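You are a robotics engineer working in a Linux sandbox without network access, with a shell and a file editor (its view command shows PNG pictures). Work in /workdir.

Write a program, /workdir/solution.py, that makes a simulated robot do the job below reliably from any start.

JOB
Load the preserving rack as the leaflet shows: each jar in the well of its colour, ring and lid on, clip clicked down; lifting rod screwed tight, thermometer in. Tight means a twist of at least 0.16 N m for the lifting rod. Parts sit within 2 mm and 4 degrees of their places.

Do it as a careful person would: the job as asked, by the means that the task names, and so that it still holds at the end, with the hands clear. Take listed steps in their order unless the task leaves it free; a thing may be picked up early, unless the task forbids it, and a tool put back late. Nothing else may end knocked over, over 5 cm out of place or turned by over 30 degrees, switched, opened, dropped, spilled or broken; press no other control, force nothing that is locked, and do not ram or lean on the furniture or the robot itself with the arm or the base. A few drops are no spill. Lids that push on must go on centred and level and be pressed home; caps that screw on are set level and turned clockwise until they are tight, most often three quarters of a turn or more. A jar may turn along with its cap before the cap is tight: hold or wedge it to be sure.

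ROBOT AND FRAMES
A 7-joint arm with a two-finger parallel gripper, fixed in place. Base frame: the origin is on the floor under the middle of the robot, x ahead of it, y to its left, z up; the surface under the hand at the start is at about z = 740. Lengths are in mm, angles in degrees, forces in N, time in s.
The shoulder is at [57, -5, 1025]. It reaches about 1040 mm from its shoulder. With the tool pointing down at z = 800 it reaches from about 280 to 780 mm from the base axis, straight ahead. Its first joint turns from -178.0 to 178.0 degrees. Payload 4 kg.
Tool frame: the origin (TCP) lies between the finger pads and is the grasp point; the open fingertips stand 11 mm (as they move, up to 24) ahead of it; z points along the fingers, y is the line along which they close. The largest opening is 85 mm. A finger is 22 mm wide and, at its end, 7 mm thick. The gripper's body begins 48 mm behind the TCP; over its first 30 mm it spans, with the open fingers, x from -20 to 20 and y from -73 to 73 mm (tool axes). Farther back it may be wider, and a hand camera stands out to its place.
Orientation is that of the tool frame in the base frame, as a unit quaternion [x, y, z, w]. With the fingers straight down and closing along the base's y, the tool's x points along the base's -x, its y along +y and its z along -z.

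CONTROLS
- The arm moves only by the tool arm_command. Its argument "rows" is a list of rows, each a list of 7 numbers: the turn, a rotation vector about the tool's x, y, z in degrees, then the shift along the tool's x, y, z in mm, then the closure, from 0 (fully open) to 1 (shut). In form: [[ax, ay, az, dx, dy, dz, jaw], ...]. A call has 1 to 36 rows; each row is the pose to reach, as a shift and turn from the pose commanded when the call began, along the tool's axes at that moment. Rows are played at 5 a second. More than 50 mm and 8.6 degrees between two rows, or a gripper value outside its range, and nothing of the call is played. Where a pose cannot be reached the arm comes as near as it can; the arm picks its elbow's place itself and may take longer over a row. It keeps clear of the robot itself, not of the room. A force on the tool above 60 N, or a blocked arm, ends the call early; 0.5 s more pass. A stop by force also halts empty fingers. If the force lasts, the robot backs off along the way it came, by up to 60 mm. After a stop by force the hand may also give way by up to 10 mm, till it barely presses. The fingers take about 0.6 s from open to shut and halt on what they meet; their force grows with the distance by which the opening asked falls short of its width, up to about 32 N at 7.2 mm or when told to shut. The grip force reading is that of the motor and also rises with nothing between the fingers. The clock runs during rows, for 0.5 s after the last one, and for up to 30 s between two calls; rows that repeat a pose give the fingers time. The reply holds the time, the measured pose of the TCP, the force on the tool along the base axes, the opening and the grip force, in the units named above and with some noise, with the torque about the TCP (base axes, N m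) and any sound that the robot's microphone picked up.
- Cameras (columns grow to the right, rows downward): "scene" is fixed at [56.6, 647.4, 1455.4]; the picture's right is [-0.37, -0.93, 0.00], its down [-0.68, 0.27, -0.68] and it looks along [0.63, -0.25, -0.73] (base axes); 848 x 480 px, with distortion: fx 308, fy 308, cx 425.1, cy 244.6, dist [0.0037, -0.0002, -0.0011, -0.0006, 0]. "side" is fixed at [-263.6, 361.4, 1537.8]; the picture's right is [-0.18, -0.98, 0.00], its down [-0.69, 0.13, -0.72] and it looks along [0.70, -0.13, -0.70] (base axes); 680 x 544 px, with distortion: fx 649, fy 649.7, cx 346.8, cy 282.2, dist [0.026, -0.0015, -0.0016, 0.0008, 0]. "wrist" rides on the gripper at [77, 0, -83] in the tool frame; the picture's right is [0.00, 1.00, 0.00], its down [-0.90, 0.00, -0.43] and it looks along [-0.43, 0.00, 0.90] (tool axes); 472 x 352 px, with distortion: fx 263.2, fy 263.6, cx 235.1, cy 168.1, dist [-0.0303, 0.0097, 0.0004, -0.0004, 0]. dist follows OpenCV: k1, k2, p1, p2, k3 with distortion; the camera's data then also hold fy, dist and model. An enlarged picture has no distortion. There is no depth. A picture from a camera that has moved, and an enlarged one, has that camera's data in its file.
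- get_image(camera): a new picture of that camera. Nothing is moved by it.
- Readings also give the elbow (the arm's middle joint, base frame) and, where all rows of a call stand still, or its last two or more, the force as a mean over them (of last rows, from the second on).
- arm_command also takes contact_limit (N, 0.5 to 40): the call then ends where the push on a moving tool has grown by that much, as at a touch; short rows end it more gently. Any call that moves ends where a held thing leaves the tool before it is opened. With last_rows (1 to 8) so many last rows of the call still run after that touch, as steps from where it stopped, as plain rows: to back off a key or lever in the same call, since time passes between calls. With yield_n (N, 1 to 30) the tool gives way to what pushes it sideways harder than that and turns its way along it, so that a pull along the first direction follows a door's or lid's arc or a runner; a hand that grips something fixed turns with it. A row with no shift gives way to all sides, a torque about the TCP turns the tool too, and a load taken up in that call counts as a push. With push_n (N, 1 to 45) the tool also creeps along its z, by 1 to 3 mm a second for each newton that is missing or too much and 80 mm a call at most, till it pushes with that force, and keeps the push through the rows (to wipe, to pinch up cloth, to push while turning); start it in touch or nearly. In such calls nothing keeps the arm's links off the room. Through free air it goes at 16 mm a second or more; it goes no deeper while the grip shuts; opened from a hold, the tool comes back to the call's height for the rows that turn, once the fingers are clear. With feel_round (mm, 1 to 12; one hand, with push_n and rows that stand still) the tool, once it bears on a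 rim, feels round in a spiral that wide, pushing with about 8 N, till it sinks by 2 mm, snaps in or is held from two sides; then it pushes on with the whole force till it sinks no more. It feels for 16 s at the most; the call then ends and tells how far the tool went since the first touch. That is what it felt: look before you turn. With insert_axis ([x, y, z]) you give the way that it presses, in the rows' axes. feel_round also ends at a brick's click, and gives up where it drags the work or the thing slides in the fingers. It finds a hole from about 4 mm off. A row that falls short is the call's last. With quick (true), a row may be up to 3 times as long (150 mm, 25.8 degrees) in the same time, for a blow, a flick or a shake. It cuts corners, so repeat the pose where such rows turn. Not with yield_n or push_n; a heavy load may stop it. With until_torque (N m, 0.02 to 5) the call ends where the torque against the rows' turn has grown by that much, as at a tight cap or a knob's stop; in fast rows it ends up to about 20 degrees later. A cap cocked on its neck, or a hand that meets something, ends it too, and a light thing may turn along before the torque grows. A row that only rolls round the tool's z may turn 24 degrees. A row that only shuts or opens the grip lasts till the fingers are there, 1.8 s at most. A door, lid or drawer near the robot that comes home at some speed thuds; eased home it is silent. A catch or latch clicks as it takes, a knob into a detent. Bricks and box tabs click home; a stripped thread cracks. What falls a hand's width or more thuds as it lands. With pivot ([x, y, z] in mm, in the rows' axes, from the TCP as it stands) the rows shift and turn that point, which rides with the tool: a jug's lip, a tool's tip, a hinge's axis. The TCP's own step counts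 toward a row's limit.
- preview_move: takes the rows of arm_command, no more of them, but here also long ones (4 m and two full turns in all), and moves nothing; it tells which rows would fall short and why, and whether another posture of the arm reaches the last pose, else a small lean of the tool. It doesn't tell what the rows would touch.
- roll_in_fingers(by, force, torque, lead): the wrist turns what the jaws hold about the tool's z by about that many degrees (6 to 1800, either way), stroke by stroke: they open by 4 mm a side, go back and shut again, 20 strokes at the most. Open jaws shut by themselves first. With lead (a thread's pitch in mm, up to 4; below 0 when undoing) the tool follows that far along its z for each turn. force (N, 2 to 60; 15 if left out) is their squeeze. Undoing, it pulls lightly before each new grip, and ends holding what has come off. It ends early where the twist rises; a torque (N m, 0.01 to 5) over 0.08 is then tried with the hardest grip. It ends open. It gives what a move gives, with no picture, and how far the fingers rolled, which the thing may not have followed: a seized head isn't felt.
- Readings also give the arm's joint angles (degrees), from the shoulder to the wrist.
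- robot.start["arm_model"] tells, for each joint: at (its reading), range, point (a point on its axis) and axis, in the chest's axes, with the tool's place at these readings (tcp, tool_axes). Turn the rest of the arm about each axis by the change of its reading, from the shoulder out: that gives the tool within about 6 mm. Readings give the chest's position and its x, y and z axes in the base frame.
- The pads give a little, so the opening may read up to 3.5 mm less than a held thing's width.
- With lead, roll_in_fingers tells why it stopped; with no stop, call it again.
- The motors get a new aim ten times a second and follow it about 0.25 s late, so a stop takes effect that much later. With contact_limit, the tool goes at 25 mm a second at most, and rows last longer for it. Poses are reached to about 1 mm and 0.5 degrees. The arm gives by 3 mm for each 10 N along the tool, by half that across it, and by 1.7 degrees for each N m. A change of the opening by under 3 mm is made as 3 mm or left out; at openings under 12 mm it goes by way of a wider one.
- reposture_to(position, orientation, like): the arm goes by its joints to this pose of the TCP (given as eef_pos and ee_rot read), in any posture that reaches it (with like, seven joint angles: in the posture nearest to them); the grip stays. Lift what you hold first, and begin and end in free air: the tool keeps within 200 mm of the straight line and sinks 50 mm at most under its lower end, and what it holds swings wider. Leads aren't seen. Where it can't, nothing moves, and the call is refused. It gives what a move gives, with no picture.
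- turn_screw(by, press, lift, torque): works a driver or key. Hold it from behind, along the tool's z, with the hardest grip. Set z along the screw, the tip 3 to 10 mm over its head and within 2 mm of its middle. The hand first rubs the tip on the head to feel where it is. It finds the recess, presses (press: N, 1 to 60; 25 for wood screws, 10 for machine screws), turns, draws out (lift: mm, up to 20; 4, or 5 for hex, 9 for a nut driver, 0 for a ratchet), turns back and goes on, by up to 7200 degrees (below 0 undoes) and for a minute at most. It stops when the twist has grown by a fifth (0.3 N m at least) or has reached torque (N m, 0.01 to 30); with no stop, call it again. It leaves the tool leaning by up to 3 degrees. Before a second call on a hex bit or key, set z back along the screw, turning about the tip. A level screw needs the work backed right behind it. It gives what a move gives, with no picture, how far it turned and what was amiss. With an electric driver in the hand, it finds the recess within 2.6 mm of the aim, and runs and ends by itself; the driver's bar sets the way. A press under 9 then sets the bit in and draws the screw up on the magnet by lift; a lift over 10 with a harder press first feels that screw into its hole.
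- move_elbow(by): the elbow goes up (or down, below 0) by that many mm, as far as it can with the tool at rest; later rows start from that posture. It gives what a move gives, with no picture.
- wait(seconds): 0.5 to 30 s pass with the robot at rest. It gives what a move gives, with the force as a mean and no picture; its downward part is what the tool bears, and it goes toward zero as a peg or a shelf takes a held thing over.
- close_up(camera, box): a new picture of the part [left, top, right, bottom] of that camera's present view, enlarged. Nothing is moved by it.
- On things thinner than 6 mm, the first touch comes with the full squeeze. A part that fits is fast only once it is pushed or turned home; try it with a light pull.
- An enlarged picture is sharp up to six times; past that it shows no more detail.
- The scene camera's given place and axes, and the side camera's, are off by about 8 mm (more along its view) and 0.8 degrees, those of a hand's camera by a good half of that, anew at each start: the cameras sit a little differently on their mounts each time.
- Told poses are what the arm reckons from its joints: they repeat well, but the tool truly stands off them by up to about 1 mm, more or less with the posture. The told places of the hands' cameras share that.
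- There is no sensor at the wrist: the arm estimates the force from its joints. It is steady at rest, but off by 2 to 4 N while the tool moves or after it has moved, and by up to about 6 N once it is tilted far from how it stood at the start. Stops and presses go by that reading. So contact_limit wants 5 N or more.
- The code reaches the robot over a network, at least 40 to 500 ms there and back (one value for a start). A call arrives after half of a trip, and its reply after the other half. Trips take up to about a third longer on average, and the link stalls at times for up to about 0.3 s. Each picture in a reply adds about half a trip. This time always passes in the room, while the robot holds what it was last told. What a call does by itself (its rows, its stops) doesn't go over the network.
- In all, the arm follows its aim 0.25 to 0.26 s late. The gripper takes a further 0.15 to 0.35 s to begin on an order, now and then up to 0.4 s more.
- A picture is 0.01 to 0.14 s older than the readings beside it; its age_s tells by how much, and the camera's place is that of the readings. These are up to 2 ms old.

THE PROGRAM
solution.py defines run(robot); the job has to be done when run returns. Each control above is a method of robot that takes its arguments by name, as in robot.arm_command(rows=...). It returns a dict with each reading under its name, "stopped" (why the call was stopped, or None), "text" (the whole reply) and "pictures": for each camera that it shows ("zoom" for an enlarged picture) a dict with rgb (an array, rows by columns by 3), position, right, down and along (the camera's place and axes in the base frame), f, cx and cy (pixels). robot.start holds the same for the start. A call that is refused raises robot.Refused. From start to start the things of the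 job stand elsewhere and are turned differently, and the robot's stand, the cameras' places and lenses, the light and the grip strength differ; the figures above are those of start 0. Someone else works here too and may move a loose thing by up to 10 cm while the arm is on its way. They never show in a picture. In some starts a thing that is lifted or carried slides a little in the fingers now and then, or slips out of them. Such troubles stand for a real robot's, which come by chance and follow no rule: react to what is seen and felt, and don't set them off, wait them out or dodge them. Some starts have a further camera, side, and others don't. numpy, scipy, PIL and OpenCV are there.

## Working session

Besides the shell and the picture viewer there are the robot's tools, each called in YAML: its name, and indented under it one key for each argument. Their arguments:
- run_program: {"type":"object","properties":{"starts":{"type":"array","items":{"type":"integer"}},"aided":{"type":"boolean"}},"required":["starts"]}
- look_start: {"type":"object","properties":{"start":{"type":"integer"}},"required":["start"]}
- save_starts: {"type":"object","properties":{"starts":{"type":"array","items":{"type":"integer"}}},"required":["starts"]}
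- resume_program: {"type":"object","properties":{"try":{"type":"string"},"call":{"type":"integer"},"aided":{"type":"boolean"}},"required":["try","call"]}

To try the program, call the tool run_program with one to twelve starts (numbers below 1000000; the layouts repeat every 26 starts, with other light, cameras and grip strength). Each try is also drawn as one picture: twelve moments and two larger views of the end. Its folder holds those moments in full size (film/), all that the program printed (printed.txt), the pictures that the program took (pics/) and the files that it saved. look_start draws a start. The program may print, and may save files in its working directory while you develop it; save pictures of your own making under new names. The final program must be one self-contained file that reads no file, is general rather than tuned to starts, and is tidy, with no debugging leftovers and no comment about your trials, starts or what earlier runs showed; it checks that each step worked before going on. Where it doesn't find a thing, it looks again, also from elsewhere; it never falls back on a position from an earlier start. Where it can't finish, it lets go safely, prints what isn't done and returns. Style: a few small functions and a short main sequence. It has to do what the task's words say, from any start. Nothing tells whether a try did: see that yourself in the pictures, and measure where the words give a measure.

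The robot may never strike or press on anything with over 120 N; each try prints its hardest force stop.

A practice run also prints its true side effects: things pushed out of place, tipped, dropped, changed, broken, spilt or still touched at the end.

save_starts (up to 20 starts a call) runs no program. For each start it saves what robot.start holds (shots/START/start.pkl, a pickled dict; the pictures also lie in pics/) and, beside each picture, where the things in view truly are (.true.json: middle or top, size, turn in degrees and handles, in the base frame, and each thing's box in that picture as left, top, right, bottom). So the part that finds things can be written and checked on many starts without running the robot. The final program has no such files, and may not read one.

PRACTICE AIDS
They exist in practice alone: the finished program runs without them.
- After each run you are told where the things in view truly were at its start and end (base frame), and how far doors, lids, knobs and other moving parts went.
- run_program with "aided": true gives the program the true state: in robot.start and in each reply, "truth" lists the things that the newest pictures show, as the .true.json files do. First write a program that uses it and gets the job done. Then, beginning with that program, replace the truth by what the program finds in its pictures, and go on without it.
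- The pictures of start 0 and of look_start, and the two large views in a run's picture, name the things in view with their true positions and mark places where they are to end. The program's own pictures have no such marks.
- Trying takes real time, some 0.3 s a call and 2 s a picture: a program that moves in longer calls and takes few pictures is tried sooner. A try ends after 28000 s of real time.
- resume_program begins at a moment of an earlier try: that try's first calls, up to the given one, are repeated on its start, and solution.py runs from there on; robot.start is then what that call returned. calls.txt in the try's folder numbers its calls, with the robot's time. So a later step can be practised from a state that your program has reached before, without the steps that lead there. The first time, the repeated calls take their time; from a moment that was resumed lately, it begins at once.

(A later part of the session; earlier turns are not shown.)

```bash
cd /workdir && wc -l src/*.py && cat src/a_base.py src/b_arm.py
```

```text
   90 src/a_base.py
  236 src/b_arm.py
  217 src/c_parts.py
  236 src/d_see.py
  166 src/e_bench.py
  365 src/f_hand.py
  263 src/g_job.py
   44 src/x_collect.py
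   88 src/x_dev.py
   14 src/x_run.py
    7 src/x_survey.py
   14 src/x_t.py
 1740 total
"""Loads the preserving rack: jars, rings, lids, clips, lifting rod and thermometer.

Lengths are in mm and angles in degrees. A pose is a 4 x 4 matrix in the base frame.
"""
import itertools
from dataclasses import dataclass, field

import cv2
import numpy as np
from scipy.spatial import cKDTree
from scipy.spatial.transform import Rotation

TABLE = 740.0
X, Y, Z = np.eye(3)


class Trouble(Exception):
    """A step did not work."""


class Misfit(Trouble):
    """A planned move won't do after all; nothing has been touched."""


# ---------------------------------------------------------------- geometry

def unit(v):
    return v / np.maximum(np.linalg.norm(v, axis=-1, keepdims=True), 1e-9)


def heading(angle):
    a = np.radians(angle)
    return np.stack([np.cos(a), np.sin(a), 0 * a], -1)


def bearing(v):
    return np.degrees(np.arctan2(v[1], v[0]))


def wrap(angle, period=360):
    return (angle + period / 2) % period - period / 2


def between(u, v):
    return np.degrees(np.arccos(np.clip(unit(u) @ unit(v), -1, 1)))


def apart(p, q):
    """Distance as seen from above."""
    return np.linalg.norm((p - q)[..., :2], axis=-1)


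def shift(v):
    pose = np.eye(4)
    pose[:3, 3] = v
    return pose


def turn(vector):
    pose = np.eye(4)
    pose[:3, :3] = Rotation.from_rotvec(np.array(vector, float), degrees=True).as_matrix()
    return pose


def turn_of(pose):
    return Rotation.from_matrix(pose[:3, :3]).as_rotvec(degrees=True)


def swing(u, v):
    """The least turn that takes direction u to direction v."""
    return turn(unit(np.cross(u, v)) * between(u, v))


def at(pose):
    return pose[:3, 3]


def carry(pose, points):
    return np.asarray(points, float) @ pose[:3, :3].T + at(pose)


def flat(place, angle=0.0):
    return shift(place) @ turn(Z * angle)


def about(point, rotation):
    return shift(point) @ rotation @ shift(-point)


inverse = np.linalg.inv


# ---------------------------------------------------------------- the arm

SHOULDER = np.array([60.0, 0.0, 1025.0])
UPPER_ARM, FOREARM, HAND = 420.8, 314.4, 309.5
WIDE = 85.0
DOWN = turn(X * 180)


def tool(place, facing, tilt=0.0):
    """The hand pointing down, its camera toward `facing`, its fingers tilted that way."""
    return flat(place, facing) @ turn(-Y * tilt) @ DOWN


def radial(place):
    """Distance and bearing of a place from the shoulder."""
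    return apart(place, SHOULDER), bearing(place - SHOULDER)


def polar(distance, angle, height):
    return SHOULDER * [1, 1, 0] + distance * heading(angle) + Z * height


def wrist_angles(pose):
    """Joints 4 to 7 with the elbow up, or None where the pose is out of reach."""
    wrist = at(pose) - HAND * pose[:3, 2] - SHOULDER
    cosine = (wrist @ wrist - UPPER_ARM ** 2 - FOREARM ** 2) / (2 * UPPER_ARM * FOREARM)
    if not -0.79 < cosine < 0.975:
        return None
    elbow = np.arccos(cosine)
    pitch = (np.arctan2(np.hypot(*wrist[:2]), wrist[2]) + elbow
             - np.arctan2(FOREARM * np.sin(elbow), UPPER_ARM + FOREARM * cosine))
    forearm = turn(Z * bearing(wrist)) @ turn(Y * np.degrees(pitch))
    m = forearm[:3, :3].T @ pose[:3, :3] @ np.diag([-1, -1, 1])
    q5, q6 = -bearing(m[:, 2]), between(m[:, 2], Z)
    q7 = -bearing(m[2] * [-1, 1, 1])
    if abs(q5) > 115:
        q5, q6, q7 = wrap(q5 + 180), -q6, wrap(q7 + 180)
    return (np.degrees(elbow), q5, q6, q7) if abs(q6) < 110 else None


def strain(pose):
    """How awkward a pose is for the arm: 0 is easy, infinite is out of reach."""
    angles = wrist_angles(pose)
    if angles is None:
        return np.inf
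    q4, q5, q6, q7 = angles
    excess = [(28 - q4) / 12, (q4 - 130) / 15, (abs(q5) - 75) / 30, min(25 - q6, 40) / 15,
              (q6 - 95) / 15, (abs(q7) - 125) / 25]
    return np.maximum(excess, 0).sum() + abs(q7) / 400


def fingertip(opening):
    """How far the fingertips stand ahead of the TCP."""
    return np.sqrt(57 ** 2 - max(opening / 2 - 6.3, 0) ** 2) - 32.8


def hand_boxes(opening):
    """Low and high corners of boxes round the half of the hand with y > 0, pads first."""
    t, h = fingertip(opening), opening / 2
    return np.array([
        [(-11, h, t - 6), (11, h + 7.5, t)], [(-11, h, t - 24), (11, h + 14, t - 6)],
        [(-14, h, t - 38), (14, h + 22, t - 24)], [(-20, h, t - 62), (20, h + 34, t - 38)],
        [(-20, 0, -105), (20, max(h + 34, 66), min(t - 62, -48))], [(-38, 0, -145), (38, 42, -82)],
        [(-46, 0, -360), (46, 46, -145)], [(-56, 0, -124), (-30, 18, -85)],
        [(38, 0, -130), (98, 16, -84)], [(30, 0, -169), (77, 46, -142)]], float)


def corners(boxes):
    picks = np.array(list(itertools.product((0, 1), repeat=3)))
    return boxes[:, picks, [0, 1, 2]]


def box_gap(points, boxes):
    gaps = np.maximum(boxes[:, 0] - points[:, None], points[:, None] - boxes[:, 1]).max(2)
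    return gaps.min(initial=100.0)


def hand_gap(pose, opening, obstacles):
    """Room between the hand and the nearest of the obstacle points."""
    local = carry(inverse(pose), obstacles)
    local[:, 1] = abs(local[:, 1])
    near = (abs(local[:, 0]) < 130) & (local[:, 1] < 110) & (local[:, 2] < 60)
    return box_gap(local[near], hand_boxes(opening))


def hand_bottom(pose, opening):
    points = corners(hand_boxes(opening)).reshape(-1, 3)
    return carry(pose, np.vstack([points, points * [1, -1, 1]]))[:, 2].min()


def to_polar(pose, roll_hint):
    """Distance, bearing, height, the fingers' lean and their roll, as seen from the shoulder."""
    distance, angle = radial(at(pose))
    local = turn(-Z * angle) @ pose
    lean = swing(-Z, local[:3, 2])
    roll = bearing((inverse(lean) @ local)[:3, 0])
    return np.array([distance, angle, pose[2, 3], *turn_of(lean)[:2],
                     roll_hint + wrap(roll - roll_hint)])


def from_polar(c):
    return flat(polar(*c[:3]), c[1]) @ turn([c[3], c[4], 0]) @ turn(Z * c[5]) @ DOWN


def sampled(waypoints, pace):
    """Poses along polar waypoints, at most `pace` times a row's limits apart."""
    poses = []
    for a, b in zip(waypoints, waypoints[1:]):
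        d = abs(b - a)
        length = np.linalg.norm([d[0], np.radians(d[1]) * max(a[0], b[0]), d[2]])
        angle = np.hypot(np.hypot(d[3], d[4]), max(d[1], abs(b[1] - a[1] + b[5] - a[5])))
        count = int(np.ceil(max(length / 45, angle / 7.2) / pace - 0.01))
        poses += [from_polar(a + (b - a) * (i + 1) / count) for i in range(count)]
    return poses or [from_polar(waypoints[-1])]


def routes(a, b, pace):
    """Ways between two polar poses, from the most direct to the highest."""
    for level in TABLE + np.array([0, 130, 170, 220, 270, 330]):
        raised = [np.r_[c[:2], max(c[2], level), c[3:]] for c in (a, b)]
        drawn_in = [np.r_[min(c[0], 540), c[1:3], 0, 0, c[5]] for c in raised]
        for via in (raised, [raised[0], *drawn_in, raised[1]], drawn_in):
            yield sampled([a, *via, b], pace)


class Arm:
    """Moves the hand and keeps the latest readings."""

    def __init__(self, robot):
        self.robot = robot
        self.reading = robot.start
        self.opening = min(robot.start["width"], WIDE)
        self.load = None
        self.snaps = 0

    @property
    def pose(self):
        rotation = Rotation.from_quat(self.reading["ee_rot"]).as_rotvec(degrees=True)
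        return shift(self.reading["eef_pos"]) @ turn(rotation)

    @property
    def width(self):
        return self.reading["width"]

    @property
    def is_holding(self):
        return self.width > self.opening + 0.7

    def call(self, control, **arguments):
        self.reading = {**self.reading, **getattr(self.robot, control)(**arguments)}
        self.snaps += "snap" in self.reading["text"]
        return self.reading

    def rows(self, start, poses):
        rows, last = [], np.zeros(3)
        for step in (inverse(start) @ pose for pose in poses):
            short = turn_of(step)
            last = min(short, short - 360 * unit(short), key=lambda v: np.linalg.norm(v - last))
            rows.append([*last.tolist(), *at(step).tolist(), 1 - self.opening / WIDE])
        return rows

    def follow(self, poses, **limits):
        """Plays the poses; tells whether something stopped the arm."""
        start = self.pose
        for i in range(0, len(poses), 36):
            if self.call("arm_command", rows=self.rows(start, poses[i:i + 36]), **limits)["stopped"]:
                return True
            start = poses[i:i + 36][-1]
        return False

    def line(self, goal, step=20.0, **limits):
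        start = self.pose
        change = inverse(start) @ goal
        count = int(max(np.linalg.norm(at(change)) / step, np.linalg.norm(turn_of(change)) / 6)) + 1
        return self.follow([start @ shift(at(change) * s) @ turn(turn_of(change) * s)
                            for s in np.arange(1, count + 1) / count], **limits)

    def nudge(self, way, **limits):
        return self.line(shift(way) @ self.pose, **limits)

    def grip(self, opening):
        self.opening = float(np.clip(opening, 0, WIDE))
        self.follow([self.pose] * 4)

    def can_follow(self, poses):
        picks = np.unique(np.linspace(0, len(poses) - 1, 36).round().astype(int))
        rows = self.rows(self.pose, [poses[i] for i in picks])
        try:
            return "would fall short" not in self.robot.preview_move(rows=rows)["text"]
        except self.robot.Refused:
            return False

    def room(self, pose, obstacles):
        """Room round the hand and its load at a pose."""
        opening = max(self.opening, self.width)
        gap = min(hand_gap(pose, opening, obstacles), hand_bottom(pose, opening) - TABLE)
        if self.load:
            held, box = pose @ self.load.pose, self.load.bounds[None]
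            gap = min(gap, box_gap(carry(inverse(held), obstacles), box),
                      carry(held, corners(box)[0])[:, 2].min() - TABLE)
        return gap

    def plan(self, goal, obstacles, then=()):
        """A free path to the goal from which the poses in `then` can be reached, or None."""
        if wrist_angles(goal) is None:
            return None
        margin = min(22, self.room(self.pose, obstacles) - 2, self.room(goal, obstacles) - 2)

        def is_free(path):
            return all(map(wrist_angles, path[3:])) and all(self.room(p, obstacles) > margin for p in path)

        start, roll = to_polar(self.pose, self.reading["joint angles"][6]), wrist_angles(goal)[3]
        for roll in [r for r in (roll, roll - 360, roll + 360) if abs(r) < 200]:
            paths = filter(is_free, routes(start, to_polar(goal, roll), 0.7 if self.load else 1))
            for path in itertools.islice(paths, 4):
                if self.can_follow([*path, *then]):
                    return path
        return None

    def straighten(self):
        """Brings the arm into its plain, elbow-up posture, high over the table."""
        angle = np.clip(radial(at(self.pose))[1], -80, 80)
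        goal = tool(polar(450, angle, TABLE + 290), angle)
        q4, _, q6, _ = wrist_angles(goal)
        self.call("reposture_to", position=at(goal).tolist(),
                  orientation=Rotation.from_matrix(goal[:3, :3]).as_quat().tolist(),
                  like=[float(q) for q in (angle, 180 - q4 - q6, 0, q4, 0, q6, 0)])

    def travel(self, goal, obstacles, then=()):
        path = self.plan(goal, obstacles, then)
        if path is None:
            raise Misfit("no free way for the arm")
        if self.follow(path):
            raise Trouble("the arm was stopped on its way")
```

```bash
cd /workdir && cat src/c_parts.py src/d_see.py
```

```text
# ---------------------------------------------------------------- shapes of the things
# An edge is a row of 12 numbers: point, tangent, a direction to the outside, and the tint
# (weights of log red, green and blue) in which the inside stands out from the outside.

LIGHT = np.array([0.5, 0.4, 0.1])
WARM = np.array([0.7, 0.0, -0.7])
PALE = np.array([0.9, 0.2, -0.5])
BLACK = -0.35 * LIGHT
SHADE = np.array([0.1, -0.2, -0.9])
RED = np.array([0.7, -0.7, 0.0])
COLOURS = {"purple": np.array([0.6, -0.78, 0.18]), "green": np.array([0.25, 0.55, -0.8]),
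           "orange": np.array([0.65, 0.11, -0.76]), "yellow": np.array([0.46, 0.35, -0.81])}
BLUE = np.array([-0.18, 0.0, 0.18])
WELLS = {"purple": 45, "green": 135, "orange": 225, "yellow": 315}
WELL_CIRCLE, TUBE = 66.5, np.array([88.0, 0.0, 52.0])
RAIL_END = 95.0
CLIP_HALF = [(11, 19), (16, 9), (27, 9), (28.7, 6.5), (28.7, -10.5), (27.3, -14.2), (30.7, -18.8)]
CLIP_LINE = np.array([(-x, 0, z) for x, z in CLIP_HALF[::-1]] + [(x, 0, z) for x, z in CLIP_HALF])


def edges(points, tangents, outward, tint):
    return np.hstack(np.broadcast_arrays(points, tangents, outward, tint)).astype(float)


def circle(centre, radius, tint, count=32, side=1):
    out = heading(np.arange(count) * 360 / count)
    return edges(centre + radius * out, np.cross(Z, out), side * out, tint)


def band(centre, inner, outer, tint, count=32):
    return np.vstack([circle(centre, outer, tint, count), circle(centre, inner, tint, count, -1)])


def segment(a, b, outward, tint, count):
    a, b = np.array(a, float), np.array(b, float)
    return edges(a + np.outer((np.arange(count) + 0.5) / count, b - a), unit(b - a), outward, tint)


def rectangle(length, width, z, tint, count=10):
    ends = [np.array([x * length / 2, y * width / 2, z]) for x, y in ((1, 1), (-1, 1), (-1, -1), (1, -1))]
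    return np.vstack([segment(a, b, unit(np.cross(b - a, Z)), tint, count)
                      for a, b in zip(ends, ends[1:] + ends[:1])])


def flanks(eye, radius, low, high, tint, count):
    """The two sides of a cylinder round z as seen from the eye."""
    spread = np.degrees(np.arccos(min(1.0, radius / np.hypot(*eye[:2]))))
    sides = heading(bearing(eye) + np.array([spread, -spread]))
    return np.vstack([segment(radius * s + Z * low, radius * s + Z * high, s, tint, count) for s in sides])


def rim(eye, radius, z, facing, tint, count=32):
    """The part of a cylinder's end that lies on its outline; `facing` is 1 at the top, else -1."""
    e = circle(Z * z, radius, tint, count)
    sight = eye - e[:, :3]
    keep = ((sight * e[:, 6:9]).sum(1) > 0) != (sight[:, 2] * facing > 0)
    e[:, 6:9] += facing * Z
    return e[keep]


def jar_outline(eye, tint):
    parts = [rim(eye, 24.5, 47, 1, tint), rim(eye, 24.4, 3.5, -1, tint)]
    if np.hypot(*eye[:2]) > 0.15 * abs(eye[2]) + 24:
        parts.append(flanks(eye, 24.5, 3.5, 47, tint, 5))
    return np.vstack(parts)


def ring_outline(eye):
    ring = band(Z, 22.5, 26.6, RED)
    tab = [segment((28, y, 1), (36, y, 1), Y * y, 1.1 * RED, 4) for y in (-6, 6)]
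    return np.vstack([ring[ring[:, 0] < 25.8], *tab, segment((36.5, -6, 1), (36.5, 6, 1), X, 1.1 * RED, 4)])


def lid_outline(eye):
    return band(Z * 12, 23.4, 26.6, LIGHT)


def clip_outline(eye):
    """From its side a clip shows its bright cut edge, from above the outline of its strip."""
    parts = []
    for a, b in zip(CLIP_LINE, CLIP_LINE[1:]):
        normal, count = unit(np.cross(b - a, Y)), int(np.linalg.norm(b - a) / 5) + 1
        for s in (1, -1):
            if abs(eye[1]) > abs(eye[2]):
                offset = Y * 8 * np.sign(eye[1]) + 0.6 * s * normal
                parts.append(segment(a + offset, b + offset, s * normal, LIGHT, count))
            elif normal @ unit(eye - a) * np.sign(eye[2]) > 0.3 and min(a[2], b[2]) > -11:
                parts.append(segment(a + Y * 8 * s, b + Y * 8 * s, Y * s, PALE, 2 * count))
    for s in (1, -1):
        if abs(eye[1]) < abs(eye[2]):
            x, z = (30.7, -18.8) if eye[0] * s > 40 or eye[2] < 0 else (28.3, 8)
            parts.append(segment((x * s, -7, z), (x * s, 7, z), X * s, PALE, 8))
    return np.vstack(parts)


def rod_outline(eye):
    return np.vstack([flanks(eye, 3.7, -118, -18, PALE, 20), flanks(eye, 15.4, -7, 8, BLACK, 4),
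                      rim(eye, 12.5, 13, 1, BLACK), rim(eye, 3, -125, -1, PALE, 8)])


def thermometer_outline(eye):
    return np.vstack([flanks(eye, 2.75, -98, -22, PALE, 18), flanks(eye, 19.3, -3, 4, WARM, 4),
                      rim(eye, 19.3, 6.5, 1, WARM), rim(eye, 1, -107.5, -1, PALE, 8)])


def rod_tip(eye):
    """Held upright over the table, the rod shows its dark shaft and its brass thread."""
    return np.vstack([flanks(eye, 3.7, -110, -65, SHADE, 12), rim(eye, 3.7, -112, -1, -WARM, 16),
                      flanks(eye, 3.7, -123, -113, WARM, 4), rim(eye, 3.5, -125, -1, WARM, 16)])


def thermometer_tip(eye):
    return np.vstack([flanks(eye, 2.75, -100, -48, SHADE, 14), rim(eye, 1.2, -108.5, -1, 1.1 * SHADE, 12)])


def rack_outline(eye):
    wells = [band(WELL_CIRCLE * heading(WELLS[c]) + Z * 18, 25.5, 31, COLOURS[c], 12) for c in WELLS]
    return np.vstack([*wells, circle(Z * 7, 105, PALE, 24)])


def rack_marks(eye):
    """The rack's dark holes, which show its place more sharply than its wells do."""
    outer = [97.1 * heading(a) for a in range(0, 360, 10)]
    inner = [25 * heading(a) for a in range(0, 360, 45)]
    return np.vstack([circle(p + Z * 7, 2, -LIGHT, 6) for p in outer + inner])


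def leaflet_outline(eye):
    sides = [segment((0, 211 * s, 2), (20, 211 * s, 37), Y * s, PALE, 6) for s in (1, -1)]
    return np.vstack([segment((0, -211, 2), (0, 211, 2), -X, PALE, 30), *sides])


def grid(corner, *sides, pitch=5.0):
    """Points over the line, face or block that the sides span."""
    spans = [np.outer(np.linspace(0, 1, int(np.linalg.norm(s) / pitch) + 2), s) for s in sides]
    return np.array([corner + sum(p) for p in itertools.product(*spans)])


def drum(centre, radius, low, high):
    """Points over the side and the ends of a cylinder."""
    rings = [(radius, z) for z in np.linspace(low, high, int((high - low) / 6) + 2)]
    rings += [(r, z) for r in np.arange(radius - 8, 0, -8) for z in (low, high)]
    return np.vstack([circle(centre + Z * z, r, Z, int(r * 1.3) + 4)[:, :3] for r, z in rings])


@dataclass(eq=False)
class Kind:
    """What a kind of thing looks like and how it may lie on the table."""
    name: str
    outline: callable
    body: np.ndarray
    rests: tuple = (np.eye(4),)
    turns: range = range(1)             # the headings that a search tries
    pitch: float = 1.0                  # the search's grid
    probe: tuple = (1.5, 2.0)           # how far inside and outside of an edge it compares
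    colours: tuple = ("grey",)
    twins: range = range(1)             # turns about its z that leave it the same
    sure: float = 0.5                   # the match from which it counts as found


O = np.zeros(3)
ROUND = range(0, 360, 15)
STICK = dict(turns=range(0, 360, 3), pitch=1.5, probe=(2.7, 3), twins=ROUND)
PLANK = dict(turns=range(0, 180, 4), pitch=3.0, probe=(5, 6), colours=("orange", "yellow"))
JARS = {c: Kind(f"{c} jar", lambda eye, c=c: jar_outline(eye, 0.85 * COLOURS[c] + 0.15 * WARM),
                np.vstack([drum(O, 25, 0, 50), drum(O, 27, 50, 56), drum(O, 22.5, 56, 64)]), pitch=2.5,
                probe=(11, 7), colours=(c,), twins=ROUND, sure=0.35)
        for c in WELLS}
RING = Kind("ring", ring_outline, np.vstack([circle(Z, 26.6, Z)[:, :3], grid(X * 27 - Y * 6, X * 9.5, Y * 12)]),
            (shift(Z * 15), np.eye(4)), range(0, 360, 10), 1.25, colours=("orange", "purple"))
LID = Kind("lid", lid_outline, drum(O, 27, 0, 12), twins=ROUND)
CLIP = Kind("clip", clip_outline,
            np.vstack([grid(a - Y * 8, b - a, Y * 16, pitch=6) for a, b in zip(CLIP_LINE, CLIP_LINE[1:])]),
            (shift(Z * 8) @ turn(X * 90), shift(Z * 19), shift(Z * 19.5) @ turn(X * 180)), range(0, 360, 4),
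            probe=(0.6, 2.2), twins=range(0, 360, 180))
ROD = Kind("lifting rod", rod_outline, np.vstack([drum(O, 4, -125, -14), drum(O, 15.5, -14, 13)]),
           (shift(Z * 15.8) @ turn(Y * 84.5),), **STICK)
THERMOMETER = Kind("thermometer", thermometer_outline, np.vstack([drum(O, 3, -107.5, -6), drum(O, 21, -6, 6)]),
                   (shift(Z * 20.6) @ turn(Y * 80),), **STICK)
RACK = Kind("rack", rack_outline,
            np.vstack([drum(O, 105, 6, 7), drum(O, 10.5, 7, 26), drum(TUBE * [1, 1, 0], 7, 7, 52)]
                      + [circle(WELL_CIRCLE * heading(a) + Z * 23, 30, Z)[:, :3] for a in WELLS.values()]),
            turns=range(0, 360, 4), pitch=2.0, probe=(2.5, 4), colours=("grey", *COLOURS))
BOARD = Kind("ring board", lambda eye: rectangle(192, 152, 3, WARM),
             np.vstack([grid(np.array([-96, -76, 6]), X * 192, Y * 152, pitch=7)]
                       + [grid(np.array([-RAIL_END, y - 2.75, 15]), X * 2 * RAIL_END, Y * 5.5, pitch=6)
                          for y in (-55, -30, 30, 55)]), **PLANK)
STAND = Kind("stand", lambda eye: rectangle(140, 80, 3, WARM),
             np.vstack([grid(np.array([-70, -40, 6]), X * 140, Y * 80), drum(X * 30, 16, 6, 40),
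                        drum(-X * 30, 16, 6, 40)]), **PLANK)
LEAFLET = Kind("leaflet", leaflet_outline,
               np.vstack([grid(-Y * 212, Y * 424, np.array([152, 0, 274]), pitch=9),
                          grid(-Y * 212 + Z * 3, Y * 424, X * 165, pitch=12)]),
               turns=range(-90, 120, 2), pitch=4.0, probe=(5, 8))


@dataclass(eq=False)
class Thing:
    kind: Kind
    pose: np.ndarray
    match: float = 1.0                  # the share of its edges that the pictures bear out
    views: list = field(default_factory=list)
    seated: bool = False

    @property
    def place(self):
        return at(self.pose)

    @property
    def points(self):
        return carry(self.pose, self.kind.body)

    @property
    def bounds(self):
        return np.array([self.kind.body.min(0), self.kind.body.max(0)])


# ---------------------------------------------------------------- seeing

LEVEL, FREE = (20, 20, 0, 0, 0, 10), (20, 20, 4, 4, 4, 10)      # how freely a fit shifts and turns a thing


def camera_pose(picture):
    pose = shift(picture["position"])
    pose[:3, :3] = np.transpose([picture[axis] for axis in ("right", "down", "along")])
    return pose


class View:
    """An undistorted picture in log colours, blank where the fingers hide the scene."""

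    def __init__(self, picture, hand, opening, correction):
        self.told = camera_pose(picture)
        self.pose = self.told @ correction
        self.focal, self.middle = picture["f"], np.array([picture["cx"], picture["cy"]])
        self.colours = np.log(cv2.GaussianBlur(np.float32(picture["rgb"]), (0, 0), 0.6) + 12)
        for box in corners(hand_boxes(opening)[:4]):
            for side in (1, -1):
                self.hide(carry(hand, box * [1, side, 1]))

    @property
    def eye(self):
        return at(self.pose)

    def project(self, points):
        local = (points - self.eye) @ self.pose[:3, :3]
        return local[..., :2] / np.maximum(local[..., 2:], 1) * self.focal + self.middle

    def hide(self, points):
        outline = cv2.convexHull(np.int32(self.project(points).clip(-20000, 20000)))
        cv2.fillConvexPoly(self.colours, outline, [np.nan] * 3)

    def sample(self, points):
        """Colours at a two-dimensional array of points."""
        return cv2.remap(self.colours, np.float32(self.project(points)), None, cv2.INTER_LINEAR,
                         borderValue=[np.nan] * 3)

    def ground(self, pixels, height):
        rays = np.c_[(pixels - self.middle) / self.focal, np.ones(len(pixels))] @ self.pose[:3, :3].T
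        return self.eye + rays * (height - self.eye[2]) / np.minimum(rays[:, 2:], -0.3)

    def field(self, height, pitch):
        """A level grid of points that covers the picture."""
        rows, columns = self.colours.shape[:2]
        seen = self.ground(np.array([(0, 0), (columns, 0), (0, rows), (columns, rows)]), height)
        xs, ys = (np.arange(seen[:, i].min(), seen[:, i].max(), pitch) for i in (0, 1))
        return np.stack(np.broadcast_arrays(xs[None], ys[:, None], height), -1)


def placed_edges(outline, pose, eye):
    """Points, outward directions square to the line of sight, and tints of a thing's edges."""
    e = outline(carry(inverse(pose), eye))
    points, tangents, outward = carry(pose, e[:, :3]), e[:, 3:6] @ pose[:3, :3].T, e[:, 6:9] @ pose[:3, :3].T
    normals = unit(np.cross(tangents, points - eye))
    return points, normals * np.sign((normals * outward).sum(1, keepdims=True)), e[:, 9:]


def edge_offsets(view, outline, pose, reach, lenient=False):
    """For each edge point in view: how far out and how plainly the picture has that edge.

    A lenient look takes any change of colour for an edge, whatever the thing lies on.
    """
    points, normals, tints = placed_edges(outline, pose, view.eye)
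    pixel = np.linalg.norm(at(pose) - view.eye) / view.focal
    gap = max(0.9 * pixel, reach / 6, 0.3)
    count = int(np.ceil(3 * max(reach, 2 * pixel) / gap))
    steps = np.arange(-count - 3, count + 4) * gap / 3
    profile = view.sample(points[:, None] + steps[:, None] * normals[:, None])
    change, steps = profile[:, :-6] - profile[:, 6:], steps[3:-3]
    contrast = (change * tints[:, None]).sum(2)
    if lenient:
        contrast = np.maximum(contrast, 0.3 * np.linalg.norm(change, axis=2))
    seen = np.isfinite(contrast).all(1)
    contrast = contrast[seen]
    best = (np.tanh(2 * contrast) * (1 - 0.4 * (steps / steps[-1]) ** 2) + 0.5 * contrast).argmax(1)
    peak = np.maximum(contrast - 0.7 * contrast[np.arange(len(best)), best, None], 0)
    peak *= abs(steps - steps[best, None]) < 1.1 * gap
    offsets = ((peak + 1e-9) * steps).sum(1) / (peak + 1e-9).sum(1)
    plain = np.clip(contrast[np.arange(len(best)), best] / 0.12 - 0.25, 0, 1)
    return points[seen], normals[seen], offsets, plain, np.full(len(best), pixel), tints[seen, 0]


def motion_rows(frame, points, normals):
    """How each edge moves outward with a shift along and a turn about the frame's axes."""
    return np.hstack([normals @ frame[:3, :3], np.radians(np.cross(points - at(frame), normals)) @ frame[:3, :3]])


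def robust_step(rows, offsets, weights, slack, scale):
    rows = rows * slack
    step = np.zeros(rows.shape[1])
    for _ in range(6):
        w = weights / (1 + ((rows @ step - offsets) / scale) ** 2) / scale ** 2
        step = np.linalg.solve(rows.T @ (rows * w[:, None]) + 4 * np.eye(len(step)), rows.T @ (w * offsets))
    return step * slack


def small_move(step):
    return shift(step[:3]) @ turn(step[3:6])


def level_frame(pose):
    """Upright axes at a thing, x along its length."""
    along = pose[:3, 0] if abs(pose[2, 0]) < 0.7 else pose[:3, 2]
    return flat(at(pose), bearing(along))


def fit(kind, pose, views, reach=5.0, slack=LEVEL, frame=None, outline=None, lenient=False):
    """The thing drawn onto its edges in the views. Blur may swell the edges by about a pixel."""
    slack, outline = np.r_[slack, 0.5], outline or kind.outline
    for reach in (reach, reach, *np.geomspace(reach, min(reach, 1.5), 4)):
        found = [edge_offsets(view, outline, pose, reach, lenient) for view in views]
        points, normals, offsets, plain, pixel, groups = map(np.concatenate, zip(*found))
        axes = level_frame(pose) if frame is None else frame
        rows, tolerance = np.c_[motion_rows(axes, points, normals), pixel], 0.4 + 0.7 * pixel
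        step = robust_step(rows, offsets, plain, slack, np.maximum(tolerance / 2, reach / 3))
        pose = axes @ small_move(step) @ inverse(axes) @ pose
    agree = plain * (abs(rows @ step - offsets) < tolerance)
    names, counts = np.unique(outline(carry(inverse(pose), views[0].eye))[:, 9], return_counts=True)
    shares = [agree[groups == n].sum() / max((groups == n).sum(), 0.6 * c) for n, c in zip(names, counts)]
    return Thing(kind, pose, np.prod(shares) ** (1 / len(shares)), views)


def colour_names(thing):
    """The names that fit the colour just inside the thing's upper edges."""
    samples = [np.full(3, np.nan)]
    for view in thing.views:
        points, normals, _ = placed_edges(thing.kind.outline, thing.pose, view.eye)
        inside = (points - thing.kind.probe[0] * normals)[points[:, 2] > np.median(points[:, 2]) - 3]
        samples += [c - c.mean() for c in view.sample(inside[None])[0]]
    hue = np.nanmedian(samples, 0) if np.isfinite(samples).any() else O
    nearest = min(COLOURS, key=lambda c: between(hue, COLOURS[c]))
    return {name for name, fits in (("grey", np.linalg.norm(hue) < 0.26),
                                    (nearest, hue @ COLOURS[nearest] > 0.15)) if fits}


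def guesses(kind, rest, view, count):
    """The likeliest poses of a kind of thing in one view, by trying all places and headings."""
    points, normals, tints = placed_edges(kind.outline, rest, Z * 1e4 + X)
    keep = np.linspace(0, len(points) - 1, min(len(points), 56)).astype(int)
    points, normals, tints = points[keep], normals[keep], tints[keep]
    places = view.field(TABLE + np.median(points[:, 2]), kind.pitch)
    colours, (height, width) = view.sample(places), places.shape[:2]
    pad = int((np.hypot(*points.T[:2]).max() + 10) / kind.pitch)
    layers = {}
    for tint in set(map(tuple, tints)):
        level = np.pad((colours @ tint - 4 * sum(tint)) * 40 + 128, pad, constant_values=np.nan).clip(1, 254)
        layers[tint] = np.uint8(np.nan_to_num(level, nan=0)), np.uint8(np.nan_to_num(level, nan=255))
    best, angles = np.zeros((height, width), np.uint8), np.zeros((height, width), np.int16)
    cap = 9
    for angle in kind.turns:
        inner, outer = ((carry(turn(Z * angle), points + d * normals)[:, :2] / kind.pitch).round().astype(int)
                        + pad for d in (-kind.probe[0], kind.probe[1]))
        total = np.zeros((height, width), np.uint16)
        for (ax, ay), (bx, by), tint in zip(inner, outer, map(tuple, tints)):
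            step = cv2.subtract(layers[tint][0][ay:ay + height, ax:ax + width],
                                layers[tint][1][by:by + height, bx:bx + width])
            total += cv2.threshold(step, cap, cap, cv2.THRESH_TRUNC)[1]
        total = cv2.convertScaleAbs(total, alpha=100 / cap / len(points))
        angles[total > best] = angle
        best = cv2.max(best, total)
    found = []
    for _ in range(count):
        _, score, _, (x, y) = cv2.minMaxLoc(best)
        if score > 45:
            found.append((score, flat(places[y, x] * [1, 1, 0] + Z * TABLE, angles[y, x]) @ rest))
        cv2.circle(best, (x, y), int(18 / kind.pitch), 0, -1)
    return found


def calibrate(rack, views):
    """The true seat of the hand camera, as a correction, and the rack's pose along with it."""
    pose, correction = rack.pose, np.eye(4)
    slack = np.array([10, 10, 0, 0, 0, 3, 5, 5, 5, 1, 1, 1])
    for outline, reach in [(rack_outline, r) for r in (10, 10, 6, 3, 2)] + [(rack_marks, 1.2)] * 3:
        found, rows = [edge_offsets(v, outline, pose, reach) for v in views], []
        for view, (points, normals, *_) in zip(views, found):
            rows.append(np.hstack([motion_rows(pose, points, normals), -motion_rows(view.pose, points, normals)]))
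        _, _, offsets, plain, *_ = map(np.concatenate, zip(*found))
        step = robust_step(np.vstack(rows), offsets, plain, slack, reach / 3)
        pose, correction = pose @ small_move(step), correction @ small_move(step[6:])
        for view in views:
            view.pose = view.told @ correction
    return correction, Thing(RACK, pose, np.mean(plain * (abs(offsets) < 1)))


def colour_cast(views):
    """How the colour of the table, the bluest thing in the views, differs from its plain blue."""
    colours = np.vstack([view.colours[::8, ::8].reshape(-1, 3) for view in views])
    table = np.median(colours[colours @ WARM < np.nanpercentile(colours @ WARM, 35)], 0)
    return table - table.mean() - BLUE


def table_outline(views, known=None):
    """The convex outline of the blue table top, as far as it is known and seen."""
    points = [] if known is None else [known[:, 0]]
    for view in views:
        blue = cv2.erode(np.uint8(view.colours @ WARM < -0.14), np.ones((7, 7)))
        points.append(view.ground(np.argwhere(blue[::4, ::4])[:, ::-1] * 4, TABLE)[:, :2])
    return cv2.convexHull(np.float32(np.vstack(points)))


def depth_in(outline, place):
    return cv2.pointPolygonTest(outline, (float(place[0]), float(place[1])), True)


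def seeing(views, place):
    return [v for v in views if np.isfinite(v.sample(place[None, None])).all()]


def locate(kind, views, allowed, count, astray=False):
    """Things of a kind in the views at places that are allowed, the best first.

    Things that are astray may lie askew on top of others.
    """
    hints = [g for view in views for rest in kind.rests for g in guesses(kind, rest, view, count + 2)]
    tried, found = [], []
    for _, pose in sorted(hints, key=lambda g: -g[0]):
        if len(tried) < 10 * count + 10 and allowed(at(pose)) and all(abs(pose - p).max() > 0.2 and (
                apart(at(pose), at(p)) > 6 or abs(pose - p)[:3, :3].max() > 0.2) for p in tried):
            tried.append(pose)
            level = fit(kind, pose, seeing(views, at(pose)) or views, 2 * kind.pitch + 3)
            found.append(level)
            if astray and level.match < 0.85:
                askew = fit(kind, pose, level.views, 2 * kind.pitch + 3, FREE)
                found.append(Thing(kind, askew.pose, askew.match - 0.05, level.views))
    things = []
    for thing in sorted(found, key=lambda t: -t.match):
        if (allowed(thing.place) and all(apart(thing.place, t.place) > 25 for t in things)
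                and colour_names(thing) & set(kind.colours)):
            things.append(thing)
    return things
```

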